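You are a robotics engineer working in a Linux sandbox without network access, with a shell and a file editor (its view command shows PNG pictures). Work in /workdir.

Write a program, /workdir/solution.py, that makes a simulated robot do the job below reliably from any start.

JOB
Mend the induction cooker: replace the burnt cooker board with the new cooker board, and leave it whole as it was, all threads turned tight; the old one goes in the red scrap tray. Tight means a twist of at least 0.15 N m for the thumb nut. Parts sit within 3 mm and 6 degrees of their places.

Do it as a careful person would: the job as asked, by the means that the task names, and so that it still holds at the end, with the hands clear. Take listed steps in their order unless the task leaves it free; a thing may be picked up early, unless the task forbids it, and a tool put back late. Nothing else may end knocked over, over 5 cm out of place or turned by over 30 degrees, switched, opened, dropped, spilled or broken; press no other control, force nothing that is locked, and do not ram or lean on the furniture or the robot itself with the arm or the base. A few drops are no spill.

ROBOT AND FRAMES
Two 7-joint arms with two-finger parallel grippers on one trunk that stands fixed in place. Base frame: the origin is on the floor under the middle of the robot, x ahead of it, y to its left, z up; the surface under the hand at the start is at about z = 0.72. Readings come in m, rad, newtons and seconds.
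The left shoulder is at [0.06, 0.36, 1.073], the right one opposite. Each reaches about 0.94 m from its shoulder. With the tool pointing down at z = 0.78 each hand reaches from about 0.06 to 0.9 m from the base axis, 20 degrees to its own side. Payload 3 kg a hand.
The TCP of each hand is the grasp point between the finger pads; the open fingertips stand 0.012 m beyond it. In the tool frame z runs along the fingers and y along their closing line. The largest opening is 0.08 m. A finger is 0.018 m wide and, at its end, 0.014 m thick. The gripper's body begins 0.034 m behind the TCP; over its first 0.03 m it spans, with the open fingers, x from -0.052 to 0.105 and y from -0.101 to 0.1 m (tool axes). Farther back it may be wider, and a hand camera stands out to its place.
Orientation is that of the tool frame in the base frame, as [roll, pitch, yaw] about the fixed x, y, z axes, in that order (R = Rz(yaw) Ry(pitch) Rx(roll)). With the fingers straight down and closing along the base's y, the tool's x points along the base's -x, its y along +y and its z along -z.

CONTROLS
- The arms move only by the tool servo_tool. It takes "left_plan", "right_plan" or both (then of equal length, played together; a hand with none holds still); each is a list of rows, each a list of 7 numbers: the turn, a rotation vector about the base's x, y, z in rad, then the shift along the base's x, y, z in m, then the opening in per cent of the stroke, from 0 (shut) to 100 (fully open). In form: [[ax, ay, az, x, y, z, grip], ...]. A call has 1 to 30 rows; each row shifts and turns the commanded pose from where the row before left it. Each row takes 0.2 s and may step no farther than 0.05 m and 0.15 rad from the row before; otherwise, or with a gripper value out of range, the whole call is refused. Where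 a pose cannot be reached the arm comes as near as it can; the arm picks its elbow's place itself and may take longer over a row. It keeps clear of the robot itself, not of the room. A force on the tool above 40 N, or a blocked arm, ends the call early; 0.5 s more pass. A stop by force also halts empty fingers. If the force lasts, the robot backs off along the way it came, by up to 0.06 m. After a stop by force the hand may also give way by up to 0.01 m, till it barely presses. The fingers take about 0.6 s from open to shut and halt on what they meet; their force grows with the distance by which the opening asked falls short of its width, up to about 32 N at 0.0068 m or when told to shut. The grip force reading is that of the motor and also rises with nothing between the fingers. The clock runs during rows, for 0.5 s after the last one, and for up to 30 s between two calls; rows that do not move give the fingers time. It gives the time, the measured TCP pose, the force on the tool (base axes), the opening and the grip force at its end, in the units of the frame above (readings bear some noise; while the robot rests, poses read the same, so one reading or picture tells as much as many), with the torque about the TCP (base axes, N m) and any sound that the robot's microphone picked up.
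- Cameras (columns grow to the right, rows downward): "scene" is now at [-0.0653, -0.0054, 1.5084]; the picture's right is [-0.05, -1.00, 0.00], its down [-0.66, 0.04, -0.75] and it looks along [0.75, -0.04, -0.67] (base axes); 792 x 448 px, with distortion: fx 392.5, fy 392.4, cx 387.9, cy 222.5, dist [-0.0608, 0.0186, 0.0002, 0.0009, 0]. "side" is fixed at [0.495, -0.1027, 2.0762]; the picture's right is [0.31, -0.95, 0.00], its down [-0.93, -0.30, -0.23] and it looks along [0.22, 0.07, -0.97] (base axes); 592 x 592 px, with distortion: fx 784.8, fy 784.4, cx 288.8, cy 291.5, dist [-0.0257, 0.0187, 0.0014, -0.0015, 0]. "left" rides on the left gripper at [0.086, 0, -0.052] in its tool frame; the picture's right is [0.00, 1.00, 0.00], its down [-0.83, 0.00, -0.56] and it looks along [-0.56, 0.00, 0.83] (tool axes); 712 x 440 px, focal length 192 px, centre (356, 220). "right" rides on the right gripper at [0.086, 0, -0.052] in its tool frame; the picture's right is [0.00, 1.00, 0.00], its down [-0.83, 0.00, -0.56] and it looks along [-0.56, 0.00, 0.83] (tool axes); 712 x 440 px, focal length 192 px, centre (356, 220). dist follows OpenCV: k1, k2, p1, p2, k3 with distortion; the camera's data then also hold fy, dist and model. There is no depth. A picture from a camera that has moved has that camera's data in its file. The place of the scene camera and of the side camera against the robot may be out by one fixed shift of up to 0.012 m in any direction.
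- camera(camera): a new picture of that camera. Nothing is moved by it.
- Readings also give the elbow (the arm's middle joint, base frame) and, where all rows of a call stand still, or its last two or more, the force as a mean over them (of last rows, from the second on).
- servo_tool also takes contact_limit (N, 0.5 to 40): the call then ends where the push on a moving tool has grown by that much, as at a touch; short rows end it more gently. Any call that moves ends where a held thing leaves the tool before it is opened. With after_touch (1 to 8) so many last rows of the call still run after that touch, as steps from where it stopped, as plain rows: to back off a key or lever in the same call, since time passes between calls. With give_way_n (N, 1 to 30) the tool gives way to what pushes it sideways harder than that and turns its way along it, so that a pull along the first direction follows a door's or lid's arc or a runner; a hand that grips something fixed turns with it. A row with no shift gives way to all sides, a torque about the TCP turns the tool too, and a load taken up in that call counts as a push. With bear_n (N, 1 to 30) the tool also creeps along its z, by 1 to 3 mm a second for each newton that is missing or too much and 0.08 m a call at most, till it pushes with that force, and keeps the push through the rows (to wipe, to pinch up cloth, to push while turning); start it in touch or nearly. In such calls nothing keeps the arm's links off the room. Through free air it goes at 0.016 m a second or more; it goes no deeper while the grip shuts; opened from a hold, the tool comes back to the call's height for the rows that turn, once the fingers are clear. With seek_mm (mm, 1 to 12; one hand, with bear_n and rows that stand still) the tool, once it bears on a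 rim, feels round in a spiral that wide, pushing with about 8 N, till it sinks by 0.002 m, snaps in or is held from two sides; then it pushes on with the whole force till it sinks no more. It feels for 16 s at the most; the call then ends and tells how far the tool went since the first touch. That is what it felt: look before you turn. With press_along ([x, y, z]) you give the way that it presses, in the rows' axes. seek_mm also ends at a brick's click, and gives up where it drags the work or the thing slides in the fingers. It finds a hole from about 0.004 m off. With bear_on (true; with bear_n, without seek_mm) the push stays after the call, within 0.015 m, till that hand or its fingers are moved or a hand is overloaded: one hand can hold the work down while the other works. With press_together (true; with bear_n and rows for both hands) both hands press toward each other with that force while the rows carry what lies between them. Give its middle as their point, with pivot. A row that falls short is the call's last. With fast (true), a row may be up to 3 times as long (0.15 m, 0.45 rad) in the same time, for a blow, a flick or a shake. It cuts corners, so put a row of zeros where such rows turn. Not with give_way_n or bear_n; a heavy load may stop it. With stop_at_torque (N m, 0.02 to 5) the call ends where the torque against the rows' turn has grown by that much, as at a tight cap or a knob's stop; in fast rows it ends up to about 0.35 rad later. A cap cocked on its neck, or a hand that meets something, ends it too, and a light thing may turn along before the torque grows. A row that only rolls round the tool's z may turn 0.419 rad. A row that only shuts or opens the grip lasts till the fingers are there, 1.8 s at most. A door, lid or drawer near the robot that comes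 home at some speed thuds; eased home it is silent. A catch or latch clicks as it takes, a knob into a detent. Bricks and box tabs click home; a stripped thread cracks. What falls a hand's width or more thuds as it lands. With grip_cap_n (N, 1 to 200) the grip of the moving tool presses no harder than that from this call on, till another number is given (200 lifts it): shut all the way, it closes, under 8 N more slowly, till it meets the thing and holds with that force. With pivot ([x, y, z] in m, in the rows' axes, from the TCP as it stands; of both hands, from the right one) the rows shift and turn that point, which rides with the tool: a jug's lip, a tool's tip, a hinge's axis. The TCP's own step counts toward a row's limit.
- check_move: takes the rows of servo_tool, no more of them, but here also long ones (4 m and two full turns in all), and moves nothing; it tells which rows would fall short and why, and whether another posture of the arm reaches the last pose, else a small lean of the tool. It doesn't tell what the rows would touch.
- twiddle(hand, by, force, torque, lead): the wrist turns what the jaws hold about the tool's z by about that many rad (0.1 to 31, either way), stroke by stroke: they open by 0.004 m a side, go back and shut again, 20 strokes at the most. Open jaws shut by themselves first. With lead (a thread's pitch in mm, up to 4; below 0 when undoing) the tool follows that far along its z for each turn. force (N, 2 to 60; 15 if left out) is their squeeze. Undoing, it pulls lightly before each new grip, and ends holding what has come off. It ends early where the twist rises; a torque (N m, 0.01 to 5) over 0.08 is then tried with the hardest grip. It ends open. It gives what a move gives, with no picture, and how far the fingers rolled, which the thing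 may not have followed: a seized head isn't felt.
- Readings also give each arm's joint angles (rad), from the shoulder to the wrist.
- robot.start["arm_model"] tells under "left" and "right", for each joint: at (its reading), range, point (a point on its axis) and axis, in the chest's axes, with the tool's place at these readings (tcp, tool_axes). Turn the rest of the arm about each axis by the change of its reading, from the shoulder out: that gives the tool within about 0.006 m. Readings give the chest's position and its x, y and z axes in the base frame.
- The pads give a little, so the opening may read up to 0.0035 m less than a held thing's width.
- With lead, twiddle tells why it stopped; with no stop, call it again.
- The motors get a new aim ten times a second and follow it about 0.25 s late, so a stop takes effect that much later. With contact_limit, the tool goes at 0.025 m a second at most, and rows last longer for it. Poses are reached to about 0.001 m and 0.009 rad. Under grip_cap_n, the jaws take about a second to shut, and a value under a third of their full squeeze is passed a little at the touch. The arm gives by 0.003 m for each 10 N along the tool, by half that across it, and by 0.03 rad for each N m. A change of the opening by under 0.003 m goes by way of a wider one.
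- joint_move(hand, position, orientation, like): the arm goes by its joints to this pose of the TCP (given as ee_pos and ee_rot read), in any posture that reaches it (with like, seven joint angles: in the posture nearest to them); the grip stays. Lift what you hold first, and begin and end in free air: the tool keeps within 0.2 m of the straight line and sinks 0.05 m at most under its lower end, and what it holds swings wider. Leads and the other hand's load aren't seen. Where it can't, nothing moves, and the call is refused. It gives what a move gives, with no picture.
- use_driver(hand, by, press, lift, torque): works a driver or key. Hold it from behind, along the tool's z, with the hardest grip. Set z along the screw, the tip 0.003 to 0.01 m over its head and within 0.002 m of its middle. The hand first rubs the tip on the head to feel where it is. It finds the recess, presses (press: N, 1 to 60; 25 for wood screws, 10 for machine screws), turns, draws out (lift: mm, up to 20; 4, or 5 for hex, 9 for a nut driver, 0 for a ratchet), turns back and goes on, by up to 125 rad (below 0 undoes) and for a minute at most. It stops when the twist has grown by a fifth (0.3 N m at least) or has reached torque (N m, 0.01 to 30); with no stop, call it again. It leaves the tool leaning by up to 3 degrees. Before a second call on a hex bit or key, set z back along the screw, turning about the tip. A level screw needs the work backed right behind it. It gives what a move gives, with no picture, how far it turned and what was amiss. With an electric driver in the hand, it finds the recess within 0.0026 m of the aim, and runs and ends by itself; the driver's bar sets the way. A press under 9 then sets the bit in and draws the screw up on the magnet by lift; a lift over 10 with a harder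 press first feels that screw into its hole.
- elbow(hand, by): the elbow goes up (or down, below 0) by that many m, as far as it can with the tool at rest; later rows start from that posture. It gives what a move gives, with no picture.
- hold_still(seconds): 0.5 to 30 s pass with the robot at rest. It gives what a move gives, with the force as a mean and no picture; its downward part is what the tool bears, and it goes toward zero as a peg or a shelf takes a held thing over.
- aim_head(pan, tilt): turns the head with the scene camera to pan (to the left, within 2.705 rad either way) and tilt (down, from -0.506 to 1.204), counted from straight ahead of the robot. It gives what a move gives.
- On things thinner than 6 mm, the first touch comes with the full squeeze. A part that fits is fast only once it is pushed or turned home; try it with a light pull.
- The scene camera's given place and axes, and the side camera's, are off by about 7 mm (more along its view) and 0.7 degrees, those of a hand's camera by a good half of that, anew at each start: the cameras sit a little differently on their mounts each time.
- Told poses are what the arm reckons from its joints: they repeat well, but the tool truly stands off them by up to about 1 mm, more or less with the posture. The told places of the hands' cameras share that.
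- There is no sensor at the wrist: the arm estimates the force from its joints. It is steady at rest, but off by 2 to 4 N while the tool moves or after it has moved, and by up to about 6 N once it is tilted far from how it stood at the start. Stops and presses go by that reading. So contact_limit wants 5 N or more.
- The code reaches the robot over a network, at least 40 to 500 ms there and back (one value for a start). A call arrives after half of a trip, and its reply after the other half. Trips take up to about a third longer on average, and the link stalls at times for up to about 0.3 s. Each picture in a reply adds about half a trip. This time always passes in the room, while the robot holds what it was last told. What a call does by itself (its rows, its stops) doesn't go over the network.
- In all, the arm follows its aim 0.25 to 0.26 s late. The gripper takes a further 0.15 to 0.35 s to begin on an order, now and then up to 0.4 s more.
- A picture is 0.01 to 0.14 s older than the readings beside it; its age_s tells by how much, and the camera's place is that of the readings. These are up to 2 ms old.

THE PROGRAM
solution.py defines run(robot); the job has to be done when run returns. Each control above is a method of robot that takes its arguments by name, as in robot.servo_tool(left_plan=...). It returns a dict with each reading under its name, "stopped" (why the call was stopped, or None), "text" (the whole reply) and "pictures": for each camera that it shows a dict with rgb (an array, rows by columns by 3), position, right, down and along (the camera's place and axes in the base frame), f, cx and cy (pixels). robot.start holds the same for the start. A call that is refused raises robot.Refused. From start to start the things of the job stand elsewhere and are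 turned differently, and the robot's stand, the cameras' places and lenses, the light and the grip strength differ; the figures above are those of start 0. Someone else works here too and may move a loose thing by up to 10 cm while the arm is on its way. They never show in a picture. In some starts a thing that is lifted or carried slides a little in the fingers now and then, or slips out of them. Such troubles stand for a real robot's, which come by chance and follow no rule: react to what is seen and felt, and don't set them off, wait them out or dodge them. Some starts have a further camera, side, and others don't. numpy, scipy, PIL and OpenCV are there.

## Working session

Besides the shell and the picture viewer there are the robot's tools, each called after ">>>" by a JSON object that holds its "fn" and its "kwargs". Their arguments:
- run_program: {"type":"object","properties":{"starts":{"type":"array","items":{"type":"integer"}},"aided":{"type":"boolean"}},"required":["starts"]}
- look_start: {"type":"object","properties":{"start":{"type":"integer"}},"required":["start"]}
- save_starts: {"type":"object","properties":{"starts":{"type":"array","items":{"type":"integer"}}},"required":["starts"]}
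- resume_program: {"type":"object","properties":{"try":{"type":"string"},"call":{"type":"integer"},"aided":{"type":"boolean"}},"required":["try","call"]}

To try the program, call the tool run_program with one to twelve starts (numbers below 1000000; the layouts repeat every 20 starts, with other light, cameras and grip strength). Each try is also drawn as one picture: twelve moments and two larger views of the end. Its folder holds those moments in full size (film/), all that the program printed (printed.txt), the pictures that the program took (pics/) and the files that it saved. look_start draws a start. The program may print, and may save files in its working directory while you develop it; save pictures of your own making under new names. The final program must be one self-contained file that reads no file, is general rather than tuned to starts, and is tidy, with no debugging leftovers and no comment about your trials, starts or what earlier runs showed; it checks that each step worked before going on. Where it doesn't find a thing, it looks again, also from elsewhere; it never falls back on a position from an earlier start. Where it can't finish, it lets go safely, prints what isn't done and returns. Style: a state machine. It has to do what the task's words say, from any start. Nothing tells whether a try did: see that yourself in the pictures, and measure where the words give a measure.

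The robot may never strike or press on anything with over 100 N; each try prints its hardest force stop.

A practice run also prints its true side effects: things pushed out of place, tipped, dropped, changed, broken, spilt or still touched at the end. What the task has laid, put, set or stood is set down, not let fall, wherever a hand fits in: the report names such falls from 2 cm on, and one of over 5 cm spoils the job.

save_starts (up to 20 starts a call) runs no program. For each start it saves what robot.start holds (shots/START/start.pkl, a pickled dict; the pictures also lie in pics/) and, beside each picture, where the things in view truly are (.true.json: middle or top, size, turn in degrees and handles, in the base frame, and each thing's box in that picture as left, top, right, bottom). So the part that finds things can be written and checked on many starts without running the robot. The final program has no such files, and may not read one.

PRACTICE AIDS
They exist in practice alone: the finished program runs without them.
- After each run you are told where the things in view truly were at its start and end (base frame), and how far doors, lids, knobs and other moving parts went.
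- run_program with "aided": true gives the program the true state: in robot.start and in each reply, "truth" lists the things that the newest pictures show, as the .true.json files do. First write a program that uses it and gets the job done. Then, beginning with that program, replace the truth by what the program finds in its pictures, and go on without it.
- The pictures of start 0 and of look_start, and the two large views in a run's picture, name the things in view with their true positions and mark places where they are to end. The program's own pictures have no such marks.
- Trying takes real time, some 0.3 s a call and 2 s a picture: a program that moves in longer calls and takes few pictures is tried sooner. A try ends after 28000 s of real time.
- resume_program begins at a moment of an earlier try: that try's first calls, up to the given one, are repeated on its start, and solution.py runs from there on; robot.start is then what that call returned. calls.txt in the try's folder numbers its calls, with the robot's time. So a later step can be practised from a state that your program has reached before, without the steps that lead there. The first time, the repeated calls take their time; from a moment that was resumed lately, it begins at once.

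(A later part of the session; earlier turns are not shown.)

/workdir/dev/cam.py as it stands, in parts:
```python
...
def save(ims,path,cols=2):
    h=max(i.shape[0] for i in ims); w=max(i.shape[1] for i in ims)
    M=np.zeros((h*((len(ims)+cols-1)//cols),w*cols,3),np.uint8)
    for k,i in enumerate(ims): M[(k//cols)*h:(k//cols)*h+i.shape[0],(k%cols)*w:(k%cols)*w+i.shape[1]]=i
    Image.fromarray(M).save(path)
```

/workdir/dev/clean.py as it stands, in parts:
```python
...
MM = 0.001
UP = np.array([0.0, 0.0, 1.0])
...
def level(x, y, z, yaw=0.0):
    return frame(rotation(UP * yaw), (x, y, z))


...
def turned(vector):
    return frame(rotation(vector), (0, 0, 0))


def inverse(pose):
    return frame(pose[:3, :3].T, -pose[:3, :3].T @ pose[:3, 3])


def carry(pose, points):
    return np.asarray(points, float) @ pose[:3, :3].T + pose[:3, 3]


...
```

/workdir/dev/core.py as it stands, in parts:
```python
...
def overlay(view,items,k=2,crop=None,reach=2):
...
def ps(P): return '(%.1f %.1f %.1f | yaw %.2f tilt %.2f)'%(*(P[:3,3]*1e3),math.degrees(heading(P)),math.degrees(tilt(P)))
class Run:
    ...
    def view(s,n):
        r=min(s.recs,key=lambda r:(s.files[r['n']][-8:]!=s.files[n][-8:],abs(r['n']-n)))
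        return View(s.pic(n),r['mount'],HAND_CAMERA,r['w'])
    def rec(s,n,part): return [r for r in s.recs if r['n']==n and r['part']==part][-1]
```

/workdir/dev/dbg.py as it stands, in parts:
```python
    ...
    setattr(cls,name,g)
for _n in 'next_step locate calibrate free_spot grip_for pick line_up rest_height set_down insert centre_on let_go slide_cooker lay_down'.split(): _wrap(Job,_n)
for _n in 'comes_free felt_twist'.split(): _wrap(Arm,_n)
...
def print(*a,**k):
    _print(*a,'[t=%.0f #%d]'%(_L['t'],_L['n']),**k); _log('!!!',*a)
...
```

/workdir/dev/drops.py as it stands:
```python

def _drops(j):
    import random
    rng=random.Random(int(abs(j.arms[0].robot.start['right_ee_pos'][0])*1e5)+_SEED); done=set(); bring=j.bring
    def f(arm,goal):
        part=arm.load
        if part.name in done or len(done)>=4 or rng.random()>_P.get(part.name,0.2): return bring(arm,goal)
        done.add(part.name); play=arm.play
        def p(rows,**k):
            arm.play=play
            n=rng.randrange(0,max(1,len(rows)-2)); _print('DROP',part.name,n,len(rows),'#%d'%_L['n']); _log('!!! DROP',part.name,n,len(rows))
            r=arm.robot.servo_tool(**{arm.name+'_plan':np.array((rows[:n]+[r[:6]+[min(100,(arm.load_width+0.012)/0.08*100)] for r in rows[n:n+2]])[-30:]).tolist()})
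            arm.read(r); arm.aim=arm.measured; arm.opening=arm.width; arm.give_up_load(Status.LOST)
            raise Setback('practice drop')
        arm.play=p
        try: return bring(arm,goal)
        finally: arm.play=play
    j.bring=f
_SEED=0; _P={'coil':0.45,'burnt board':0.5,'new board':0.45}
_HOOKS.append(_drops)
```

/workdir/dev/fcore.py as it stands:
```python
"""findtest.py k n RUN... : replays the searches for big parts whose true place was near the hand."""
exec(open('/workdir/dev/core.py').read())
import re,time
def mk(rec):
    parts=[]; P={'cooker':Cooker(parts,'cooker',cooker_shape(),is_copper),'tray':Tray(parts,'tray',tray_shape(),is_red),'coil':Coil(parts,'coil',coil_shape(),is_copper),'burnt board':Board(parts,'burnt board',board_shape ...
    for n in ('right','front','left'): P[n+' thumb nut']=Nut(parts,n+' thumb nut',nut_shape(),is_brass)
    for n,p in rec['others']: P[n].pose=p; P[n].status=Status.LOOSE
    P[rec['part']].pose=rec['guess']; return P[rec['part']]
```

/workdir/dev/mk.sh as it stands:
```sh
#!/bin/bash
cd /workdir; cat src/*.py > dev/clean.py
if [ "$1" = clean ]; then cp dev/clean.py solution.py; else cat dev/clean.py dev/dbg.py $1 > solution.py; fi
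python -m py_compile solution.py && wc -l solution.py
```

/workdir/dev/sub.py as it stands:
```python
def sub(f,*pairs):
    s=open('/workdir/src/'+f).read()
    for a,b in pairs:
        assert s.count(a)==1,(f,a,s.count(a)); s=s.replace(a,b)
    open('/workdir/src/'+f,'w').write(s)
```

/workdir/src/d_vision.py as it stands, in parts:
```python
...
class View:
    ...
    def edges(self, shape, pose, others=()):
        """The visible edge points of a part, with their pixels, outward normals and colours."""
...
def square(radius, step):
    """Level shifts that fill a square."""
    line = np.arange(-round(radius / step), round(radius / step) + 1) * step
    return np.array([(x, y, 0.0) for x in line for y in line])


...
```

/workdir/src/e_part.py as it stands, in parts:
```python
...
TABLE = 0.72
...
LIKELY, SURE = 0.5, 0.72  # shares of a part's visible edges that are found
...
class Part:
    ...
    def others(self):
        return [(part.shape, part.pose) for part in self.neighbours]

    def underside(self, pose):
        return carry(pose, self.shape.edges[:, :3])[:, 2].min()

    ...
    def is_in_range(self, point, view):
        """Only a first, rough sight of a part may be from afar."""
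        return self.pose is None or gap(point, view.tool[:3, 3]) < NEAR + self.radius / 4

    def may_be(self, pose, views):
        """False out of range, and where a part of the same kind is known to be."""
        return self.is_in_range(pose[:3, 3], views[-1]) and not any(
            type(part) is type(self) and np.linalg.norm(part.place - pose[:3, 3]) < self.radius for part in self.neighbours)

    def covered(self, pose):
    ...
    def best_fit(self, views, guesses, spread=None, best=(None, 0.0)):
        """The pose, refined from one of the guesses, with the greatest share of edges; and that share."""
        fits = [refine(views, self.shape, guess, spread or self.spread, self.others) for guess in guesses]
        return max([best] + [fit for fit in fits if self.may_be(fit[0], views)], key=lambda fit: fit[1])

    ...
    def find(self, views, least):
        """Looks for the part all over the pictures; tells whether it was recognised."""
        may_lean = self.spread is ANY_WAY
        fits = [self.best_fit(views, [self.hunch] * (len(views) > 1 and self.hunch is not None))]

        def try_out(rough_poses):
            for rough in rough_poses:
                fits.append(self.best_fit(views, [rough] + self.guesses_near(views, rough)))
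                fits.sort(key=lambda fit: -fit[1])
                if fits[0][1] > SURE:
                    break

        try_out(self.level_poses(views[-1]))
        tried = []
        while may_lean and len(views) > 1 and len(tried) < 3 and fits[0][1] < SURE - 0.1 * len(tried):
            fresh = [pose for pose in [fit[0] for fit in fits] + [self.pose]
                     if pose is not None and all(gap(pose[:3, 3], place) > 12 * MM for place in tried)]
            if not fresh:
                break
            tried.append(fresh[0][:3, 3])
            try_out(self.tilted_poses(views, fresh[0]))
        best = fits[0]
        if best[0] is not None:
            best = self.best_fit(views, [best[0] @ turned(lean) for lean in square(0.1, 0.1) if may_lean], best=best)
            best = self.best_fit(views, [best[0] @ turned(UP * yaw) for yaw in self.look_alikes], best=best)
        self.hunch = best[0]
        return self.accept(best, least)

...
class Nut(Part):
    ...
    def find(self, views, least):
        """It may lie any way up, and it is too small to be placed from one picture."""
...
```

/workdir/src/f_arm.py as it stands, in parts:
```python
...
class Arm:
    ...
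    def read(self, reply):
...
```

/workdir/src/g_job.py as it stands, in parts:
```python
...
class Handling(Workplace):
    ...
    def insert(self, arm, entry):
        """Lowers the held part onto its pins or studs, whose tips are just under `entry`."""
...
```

```bash
cd /workdir; export OMP_NUM_THREADS=1; rs=$(cd runs; ls -d 021_start*); sed -i 's/        i+=1$/        if d>0.2 and i%5: i+=N; continue\n        i+=1/' dev/findtest.py;  sed -i 's/if d>0.2 and i%5: i+=N; continue/if d>0.2 and n0%4: continue/' dev/findtest.py; (timeout 570 python dev/findtest.py 0 2 $rs > /tmp/a.txt 2>&1 & timeout 570 python dev/findtest.py 1 2 $rs > /tmp/b.txt 2>&1; wait); cat /tmp/a.txt /tmp/b.txt | sort -k2,3
```

```text
OK    021_start43 [282, 285] burnt board d0.04 (688.8 467.2 743.0 | yaw 28.27 tilt 20.90) 0.70 [687, 472, 720, 28, 21] 10s
OK    021_start43 [327] burnt board d0.05 (688.8 466.9 742.6 | yaw 28.17 tilt 20.85) 0.73 [687, 472, 720, 28, 21] 2s
OK    021_start52 [259, 261] burnt board d0.00 (802.2 240.0 734.4 | yaw -14.57 tilt 9.51) 0.60 [803, 243, 724, -14, 9] 12s
OK    021_start52 [279, 281] burnt board d0.02 (802.0 240.6 735.3 | yaw -14.14 tilt 9.00) 0.60 [803, 243, 724, -14, 9] 14s
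OK    021_start52 [303, 305] burnt board d0.06 (801.8 240.1 735.0 | yaw -14.41 tilt 9.47) 0.65 [803, 243, 724, -14, 9] 9s
OK    021_start55 [274] burnt board d0.00 (839.4 285.4 724.1 | yaw -9.82 tilt 0.06) 0.75 [840, 287, 724, -10, 0] 1s
OK    021_start58 [254, 257] burnt board d0.02 (747.0 12.6 737.5 | yaw 0.04 tilt 6.96) 0.74 [749, 13, 729, 0, 7] 3s
OK    021_start59 [238, 242] coil d0.04 (683.7 11.5 770.7 | yaw -0.35 tilt 0.13) 0.71 [683, 11, 771, 0, 0] 17s
OK    021_start59 [278, 280] burnt board d0.01 (773.6 245.2 737.4 | yaw -7.11 tilt 11.05) 0.67 [774, 248, 724, -7, 11] 8s
OK    021_start59 [336, 338] burnt board d0.01 (773.5 245.4 737.5 | yaw -6.91 tilt 10.99) 0.68 [774, 248, 724, -7, 11] 9s
OK    021_start59 [364, 366] burnt board d0.07 (773.3 245.6 737.4 | yaw -7.13 tilt 11.13) 0.67 [774, 248, 724, -7, 11] 8s
far   021_start43 [296, 298] burnt board d0.68 (1052.0 -144.3 721.1 | yaw 10.34 tilt 34.26) 0.49 [687, 472, 720, 28, 21] 16s
far   021_start43 [332, 334, 336] burnt board d0.43 (459.0 -74.5 720.1 | yaw 179.95 tilt 1.51) 0.33 [687, 472, 720, 28, 21] 33s
far   021_start43 [360, 362, 364] burnt board d0.43 (584.4 39.5 723.6 | yaw -0.37 tilt 29.75) 0.33 [687, 472, 720, 28, 21] 36s
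far   021_start52 [272, 274] burnt board d0.43 (1029.9 -154.5 724.8 | yaw 169.88 tilt 22.31) 0.28 [803, 243, 724, -14, 9] 16s
far   021_start59 [284, 286, 288] burnt board d0.35 (585.3 36.6 724.2 | yaw 0.06 tilt 29.41) 0.39 [774, 248, 724, -7, 11] 33s
far   021_start59 [300, 302, 304] burnt board d0.53 (723.6 -113.9 724.1 | yaw 136.85 tilt 30.19) 0.25 [774, 248, 724, -7, 11] 30s
far   021_start59 [340, 345, 347] burnt board d0.32 (586.3 1.8 725.7 | yaw 0.06 tilt 27.17) 0.38 [774, 248, 724, -7, 11] 28s
far   021_start59 [352, 354] burnt board d0.49 (1053.3 -225.1 730.5 | yaw -95.92 tilt 26.13) 0.43 [774, 248, 724, -7, 11] 15s
miss  021_start43 [303, 305, 307] burnt board d0.16 (675.9 344.8 723.4 | yaw 163.09 tilt 9.87) 0.26 [687, 472, 720, 28, 21] 23s
miss  021_start43 [309, 311, 313] burnt board d0.19 (687.7 466.4 741.3 | yaw 27.30 tilt 22.39) 0.43 [687, 472, 720, 28, 21] 29s
miss  021_start43 [354, 356] burnt board d0.09 (654.9 337.0 715.4 | yaw 126.95 tilt 18.75) 0.37 [687, 472, 720, 28, 21] 10s
miss  021_start43 [381, 383] burnt board d0.10 (664.6 342.2 716.8 | yaw 118.86 tilt 14.59) 0.32 [687, 472, 720, 28, 21] 11s
WRONG 021_start45 [276, 278] burnt board d0.01 (531.3 -26.8 715.1 | yaw 8.05 tilt 20.41) 0.65 [749, 17, 727, 2, 14] 12s
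WRONG 021_start59 [392, 394, 396] burnt board d0.58 (460.8 -144.0 721.3 | yaw -178.93 tilt 39.16) 0.52 [774, 248, 724, -7, 11] 27s
```

```bash
cd /workdir; export OMP_NUM_THREADS=1; cat > /tmp/e.py <<'E'
import sys; sys.path.insert(0,'dev')
from sub import sub
sub('e_part.py',
('''        """False out of range, and where a part of the same kind is known to be."""
        return self.is_in_range(pose[:3, 3], views[-1]) and not any(
            type(part) is type(self) and np.linalg.norm(part.place - pose[:3, 3]) < self.radius for part in self.neighbours)
''','''        """False out of range, down in the table, and where a part of the same kind is known to be."""
        taken = any(type(part) is type(self) and np.linalg.norm(part.place - pose[:3, 3]) < self.radius
                    for part in self.neighbours)
        sunk = self.pose is not None and self.underside(pose) < TABLE - 12 * MM
        return self.is_in_range(pose[:3, 3], views[-1]) and not taken and not sunk
'''))
E
python /tmp/e.py; (timeout 570 python dev/findtest.py 0 2 021_start45 021_start59 021_start52 > /tmp/a.txt 2>&1 & timeout 570 python dev/findtest.py 1 2 021_start45 021_start59 021_start52 > /tmp/b.txt 2>&1; wait); cat /tmp/a.txt /tmp/b.txt | sort -k2,3 | cut -c1-150; python dev/caltest.py 1 021_start45 015_start26; sed -i 's/^_SEED=0/_SEED=1/' dev/drops.py; sed -i "s/ lay_down'.split/ lay_down lifts_off'.split/" dev/dbg.py; dev/mk.sh dev/drops.py
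```

```text
OK    021_start52 [259, 261] burnt board d0.00 (802.2 240.0 734.4 | yaw -14.57 tilt 9.51) 0.60 [803, 243, 724, -14, 9] 11s
OK    021_start52 [279, 281] burnt board d0.02 (802.0 240.6 735.3 | yaw -14.14 tilt 9.00) 0.60 [803, 243, 724, -14, 9] 13s
OK    021_start52 [303, 305] burnt board d0.06 (801.8 240.1 735.0 | yaw -14.41 tilt 9.47) 0.65 [803, 243, 724, -14, 9] 9s
OK    021_start59 [238, 242] coil d0.04 (683.7 11.5 770.7 | yaw -0.35 tilt 0.13) 0.71 [683, 11, 771, 0, 0] 16s
OK    021_start59 [278, 280] burnt board d0.01 (773.6 245.2 737.4 | yaw -7.11 tilt 11.05) 0.67 [774, 248, 724, -7, 11] 8s
OK    021_start59 [336, 338] burnt board d0.01 (773.5 245.4 737.5 | yaw -6.91 tilt 10.99) 0.68 [774, 248, 724, -7, 11] 8s
OK    021_start59 [364, 366] burnt board d0.07 (773.3 245.6 737.4 | yaw -7.13 tilt 11.13) 0.67 [774, 248, 724, -7, 11] 9s
far   021_start52 [272, 274] burnt board d0.43 (1049.6 -161.6 723.7 | yaw 163.30 tilt 10.71) 0.26 [803, 243, 724, -14, 9] 15s
far   021_start59 [284, 286, 288] burnt board d0.35 (588.7 12.2 730.7 | yaw 0.09 tilt 20.97) 0.36 [774, 248, 724, -7, 11] 36s
far   021_start59 [300, 302, 304] burnt board d0.53 (977.1 -206.9 781.6 | yaw 45.64 tilt 35.39) 0.23 [774, 248, 724, -7, 11] 35s
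far   021_start59 [340, 345, 347] burnt board d0.32 (588.4 19.1 730.1 | yaw 0.02 tilt 21.65) 0.38 [774, 248, 724, -7, 11] 32s
far   021_start59 [352, 354] burnt board d0.49 (991.7 -216.3 749.7 | yaw 76.02 tilt 30.32) 0.42 [774, 248, 724, -7, 11] 13s
far   021_start59 [392, 394, 396] burnt board d0.58 (461.0 -112.1 727.5 | yaw -178.99 tilt 16.08) 0.42 [774, 248, 724, -7, 11] 25s
WRONG 021_start45 [276, 278] burnt board d0.01 (540.2 -53.6 751.4 | yaw 10.83 tilt 27.96) 0.58 [749, 17, 727, 2, 14] 13s
021_start45 [-4.1  3.1 -4.6] (744.5 10.4 720.0 | yaw 0.05 tilt 0.00) d 0.06 0.00 d 0.01 0.00 7.9s
015_start26 [-1.2  2.7 -6.3] (745.5 9.1 720.0 | yaw 0.00 tilt 0.00) d 0.05 0.00 d 0.03 0.00 1.8s
1692 solution.py
```

```bash
cd /workdir && cat > /tmp/t.py <<'E'
exec(open('dev/fcore.py').read())
R=Run('021_start45'); r=R.rec(278,'burnt board'); vs=[R.view(n) for n in r['ns']]; p=mk(r); print(ps(p.pose),ps(r['pose']))
bf=p.best_fit
def b(views,g,*a,**k):
    f=bf(views,g); print('  ',f[0] is not None and ps(f[0]),'%.2f'%f[1],f[0] is not None and [len(v.edges(p.shape,f[0],p.others)[0]) for v in views]); return bf(views,g,*a,**k)
p.best_fit=b; p.find(vs[:1],SURE); print('two'); p.find(vs,LIKELY); print(len(p.shape.edges),bf(vs,[r['pose']])[1])
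Image.fromarray(np.hstack([overlay(v,[(p.shape,p.pose)]+p.others[:0],1) for v in vs])).save('pics/t.png')
E
OMP_NUM_THREADS=1 python /tmp/t.py | cut -c1-130 | grep -v '^$'
```

```text
(751.0 27.8 784.0 | yaw -0.49 tilt 0.30) (748.5 20.2 743.8 | yaw 1.84 tilt 13.54)
   False 0.00 False
   (766.2 23.8 736.3 | yaw 2.04 tilt 2.51) 0.37 [144]
   (765.8 28.0 736.6 | yaw -10.06 tilt 2.77) 0.29 [155]
   (765.4 23.7 736.7 | yaw 1.83 tilt 3.20) 0.37 [144]
   (764.0 26.3 738.2 | yaw -8.17 tilt 2.09) 0.29 [152]
   (747.9 23.0 753.7 | yaw -1.04 tilt 2.91) 0.51 [175]
   (749.9 24.9 750.9 | yaw -178.55 tilt 3.99) 0.51 [176]
   (748.2 23.4 753.0 | yaw -0.80 tilt 3.33) 0.52 [175]
   (748.2 23.4 753.1 | yaw 179.25 tilt 3.18) 0.48 [177]
two
   (747.5 21.8 754.7 | yaw 0.35 tilt 1.96) 0.38 [174, 172]
   (674.4 70.7 724.1 | yaw 80.00 tilt 5.87) 0.17 [135, 135]
   (672.2 86.2 730.7 | yaw 94.04 tilt 2.60) 0.15 [112, 104]
   (748.7 21.6 726.4 | yaw 2.08 tilt 2.58) 0.32 [175, 180]
   (740.4 23.8 732.2 | yaw 8.32 tilt 2.18) 0.27 [171, 174]
   (516.8 -55.3 724.3 | yaw 177.83 tilt 1.46) 0.31 [0, 126]
   (521.7 -53.7 727.8 | yaw 0.66 tilt 0.68) 0.29 [0, 123]
   (750.1 20.4 748.0 | yaw 4.67 tilt 0.53) 0.35 [174, 176]
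   (754.3 20.9 752.3 | yaw -173.56 tilt 6.41) 0.37 [168, 176]
   (566.0 -50.2 761.1 | yaw -177.82 tilt 1.95) 0.29 [3, 157]
   (571.9 -61.9 762.0 | yaw -175.46 tilt 5.46) 0.25 [0, 143]
   (662.7 250.5 766.1 | yaw -179.87 tilt 1.31) 0.22 [159, 106]
   False 0.00 False
   (748.0 22.3 742.9 | yaw 5.16 tilt 3.45) 0.36 [174, 179]
   (749.4 20.8 740.3 | yaw 2.27 tilt 12.69) 0.42 [181, 174]
   (756.1 21.7 741.7 | yaw 2.04 tilt 7.48) 0.36 [167, 164]
   (757.4 21.4 748.9 | yaw 2.00 tilt 6.22) 0.35 [158, 164]
   (542.4 -55.2 726.8 | yaw 178.62 tilt 17.09) 0.35 [0, 111]
   (521.1 -54.2 743.1 | yaw -175.44 tilt 25.24) 0.41 [0, 132]
   (533.6 -56.5 746.2 | yaw -172.29 tilt 13.43) 0.29 [0, 145]
   False 0.00 False
   (534.2 -50.6 749.0 | yaw 179.82 tilt 26.84) 0.50 [0, 101]
   (552.3 -47.7 733.0 | yaw -174.10 tilt 18.50) 0.40 [0, 109]
   (539.6 -53.1 751.5 | yaw -170.53 tilt 27.47) 0.51 [0, 106]
   (528.2 -55.2 724.6 | yaw 178.93 tilt 8.60) 0.31 [0, 121]
   (541.3 -54.6 752.9 | yaw -166.36 tilt 29.87) 0.47 [0, 90]
   (540.2 -53.6 751.4 | yaw 10.83 tilt 27.96) 0.58 [0, 99]
192 0.7850555959633765
```

View /workdir/pics/t.png

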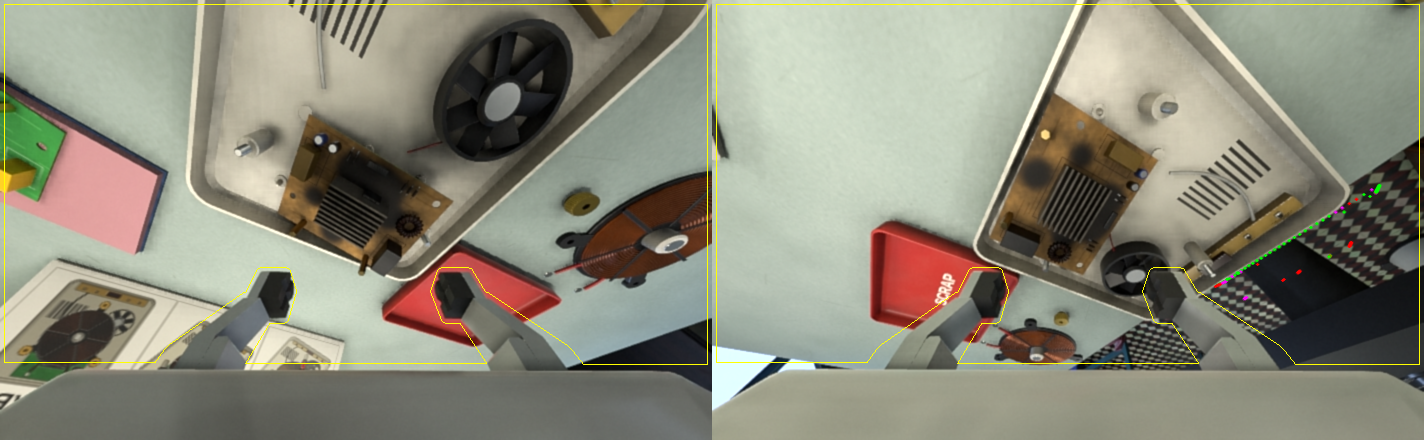

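```bash
cd /workdir; export OMP_NUM_THREADS=1; cat > /tmp/e.py <<'E'
import sys; sys.path.insert(0,'dev')
from sub import sub
sub('e_part.py',
('''        """False out of range, down in the table, and where a part of the same kind is known to be."""
        taken = any(type(part) is type(self) and np.linalg.norm(part.place - pose[:3, 3]) < self.radius
                    for part in self.neighbours)
        sunk = self.pose is not None and self.underside(pose) < TABLE - 12 * MM
        return self.is_in_range(pose[:3, 3], views[-1]) and not taken and not sunk
''','''        """False out of range, seen edge-on, down in the table, or where a part of its kind is known to be."""
        eye = carry(inverse(pose), views[-1].pose[:3, 3])
        unlikely = eye[2] < 0.35 * np.linalg.norm(eye) or self.underside(pose) < TABLE - 12 * MM
        taken = any(type(part) is type(self) and np.linalg.norm(part.place - pose[:3, 3]) < self.radius
                    for part in self.neighbours)
        return self.pose is None or self.is_in_range(pose[:3, 3], views[-1]) and not unlikely and not taken
'''),
('''        best = fits[0]
        if best[0] is not None:
            best = self.best_fit(views, [best[0] @ turned(lean) for lean in square(0.1, 0.1) if may_lean], best=best)
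            best = self.best_fit(views, [best[0] @ turned(UP * yaw) for yaw in self.look_alikes], best=best)
''','''        best, before = fits[0], 0.0
        while best[1] > before + 0.02:
            pose, before = best
            variants = [pose @ turned(UP * yaw) for yaw in self.look_alikes]
            if may_lean:
                variants += [pose @ turned(lean) for lean in square(0.1, 0.1)]
                variants += [level(*shift) @ pose for shift in 4 * MM * np.vstack([np.eye(3), -np.eye(3)])]
            best = self.best_fit(views, variants, best=best)
'''))
E
python /tmp/e.py; rs=$(cd runs; ls -d 021_start*); (timeout 570 python dev/findtest.py 0 2 $rs > /tmp/a.txt 2>&1 & timeout 570 python dev/findtest.py 1 2 $rs > /tmp/b.txt 2>&1; wait); cat /tmp/a.txt /tmp/b.txt | sort -k2,3 | cut -c1-150
```

```text
OK    021_start43 [282, 285] burnt board d0.04 (688.8 467.2 743.0 | yaw 28.27 tilt 20.90) 0.70 [687, 472, 720, 28, 21] 8s
OK    021_start43 [327] burnt board d0.05 (688.8 466.9 742.6 | yaw 28.13 tilt 20.89) 0.73 [687, 472, 720, 28, 21] 2s
OK    021_start45 [276, 278] burnt board d0.01 (748.5 20.2 743.9 | yaw 1.86 tilt 13.60) 0.79 [749, 17, 727, 2, 14] 13s
OK    021_start52 [259, 261] burnt board d0.00 (802.1 239.7 734.7 | yaw -14.47 tilt 9.09) 0.62 [803, 243, 724, -14, 9] 8s
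OK    021_start52 [279, 281] burnt board d0.02 (802.0 240.6 735.3 | yaw -14.12 tilt 8.96) 0.61 [803, 243, 724, -14, 9] 12s
OK    021_start52 [303, 305] burnt board d0.06 (801.8 240.1 735.0 | yaw -14.41 tilt 9.47) 0.65 [803, 243, 724, -14, 9] 9s
OK    021_start55 [274] burnt board d0.00 (839.3 285.4 724.1 | yaw -9.84 tilt 0.09) 0.77 [840, 287, 724, -10, 0] 1s
OK    021_start58 [254, 257] burnt board d0.02 (747.0 12.6 737.5 | yaw 0.04 tilt 6.96) 0.74 [749, 13, 729, 0, 7] 4s
OK    021_start59 [238, 242] coil d0.04 (683.7 11.5 770.7 | yaw -0.35 tilt 0.13) 0.72 [683, 11, 771, 0, 0] 15s
OK    021_start59 [278, 280] burnt board d0.01 (773.6 245.2 737.4 | yaw -7.10 tilt 11.06) 0.67 [774, 248, 724, -7, 11] 9s
OK    021_start59 [336, 338] burnt board d0.01 (773.5 245.4 737.5 | yaw -6.91 tilt 10.99) 0.68 [774, 248, 724, -7, 11] 9s
OK    021_start59 [364, 366] burnt board d0.07 (773.3 245.6 737.4 | yaw -7.14 tilt 11.13) 0.67 [774, 248, 724, -7, 11] 11s
far   021_start43 [296, 298] burnt board d0.68 (1047.4 -163.4 765.7 | yaw -2.73 tilt 5.50) 0.38 [687, 472, 720, 28, 21] 11s
far   021_start43 [332, 334, 336] burnt board d0.43 (610.5 39.9 752.8 | yaw -0.33 tilt 32.93) 0.20 [687, 472, 720, 28, 21] 27s
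far   021_start43 [360, 362, 364] burnt board d0.43 (608.0 80.8 727.5 | yaw -90.42 tilt 24.21) 0.36 [687, 472, 720, 28, 21] 31s
far   021_start52 [272, 274] burnt board d0.43 (1049.6 -161.6 723.7 | yaw 163.30 tilt 10.71) 0.26 [803, 243, 724, -14, 9] 15s
far   021_start59 [284, 286, 288] burnt board d0.35 (592.9 11.9 726.7 | yaw -0.07 tilt 20.46) 0.36 [774, 248, 724, -7, 11] 32s
far   021_start59 [300, 302, 304] burnt board d0.53 (827.2 -81.0 729.3 | yaw 150.06 tilt 6.28) 0.08 [774, 248, 724, -7, 11] 29s
far   021_start59 [340, 345, 347] burnt board d0.32 (588.4 19.1 730.1 | yaw 0.02 tilt 21.65) 0.38 [774, 248, 724, -7, 11] 43s
far   021_start59 [352, 354] burnt board d0.49 (1074.9 -229.3 734.3 | yaw -95.01 tilt 9.09) 0.32 [774, 248, 724, -7, 11] 10s
far   021_start59 [392, 394, 396] burnt board d0.58 (460.7 -168.4 715.2 | yaw 180.00 tilt 2.73) 0.42 [774, 248, 724, -7, 11] 27s
miss  021_start43 [303, 305, 307] burnt board d0.16 (674.1 345.0 719.6 | yaw 168.35 tilt 6.24) 0.27 [687, 472, 720, 28, 21] 22s
miss  021_start43 [309, 311, 313] burnt board d0.19 (693.5 428.4 722.2 | yaw 23.73 tilt 5.60) 0.27 [687, 472, 720, 28, 21] 24s
miss  021_start43 [354, 356] burnt board d0.09 (661.7 334.8 715.8 | yaw 121.97 tilt 5.53) 0.44 [687, 472, 720, 28, 21] 10s
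miss  021_start43 [381, 383] burnt board d0.10 (654.3 344.1 715.7 | yaw 110.01 tilt 10.05) 0.33 [687, 472, 720, 28, 21] 9s
```

```bash
cd /workdir; grep -c 'edge-on' src/e_part.py; grep -n '_SEED=' dev/drops.py; dev/mk.sh dev/drops.py; ls runs | tail -3
```

```text
1
19:_SEED=1; _P={'coil':0.45,'burnt board':0.5,'new board':0.45}
1697 solution.py
021_start55
021_start58
021_start59
```

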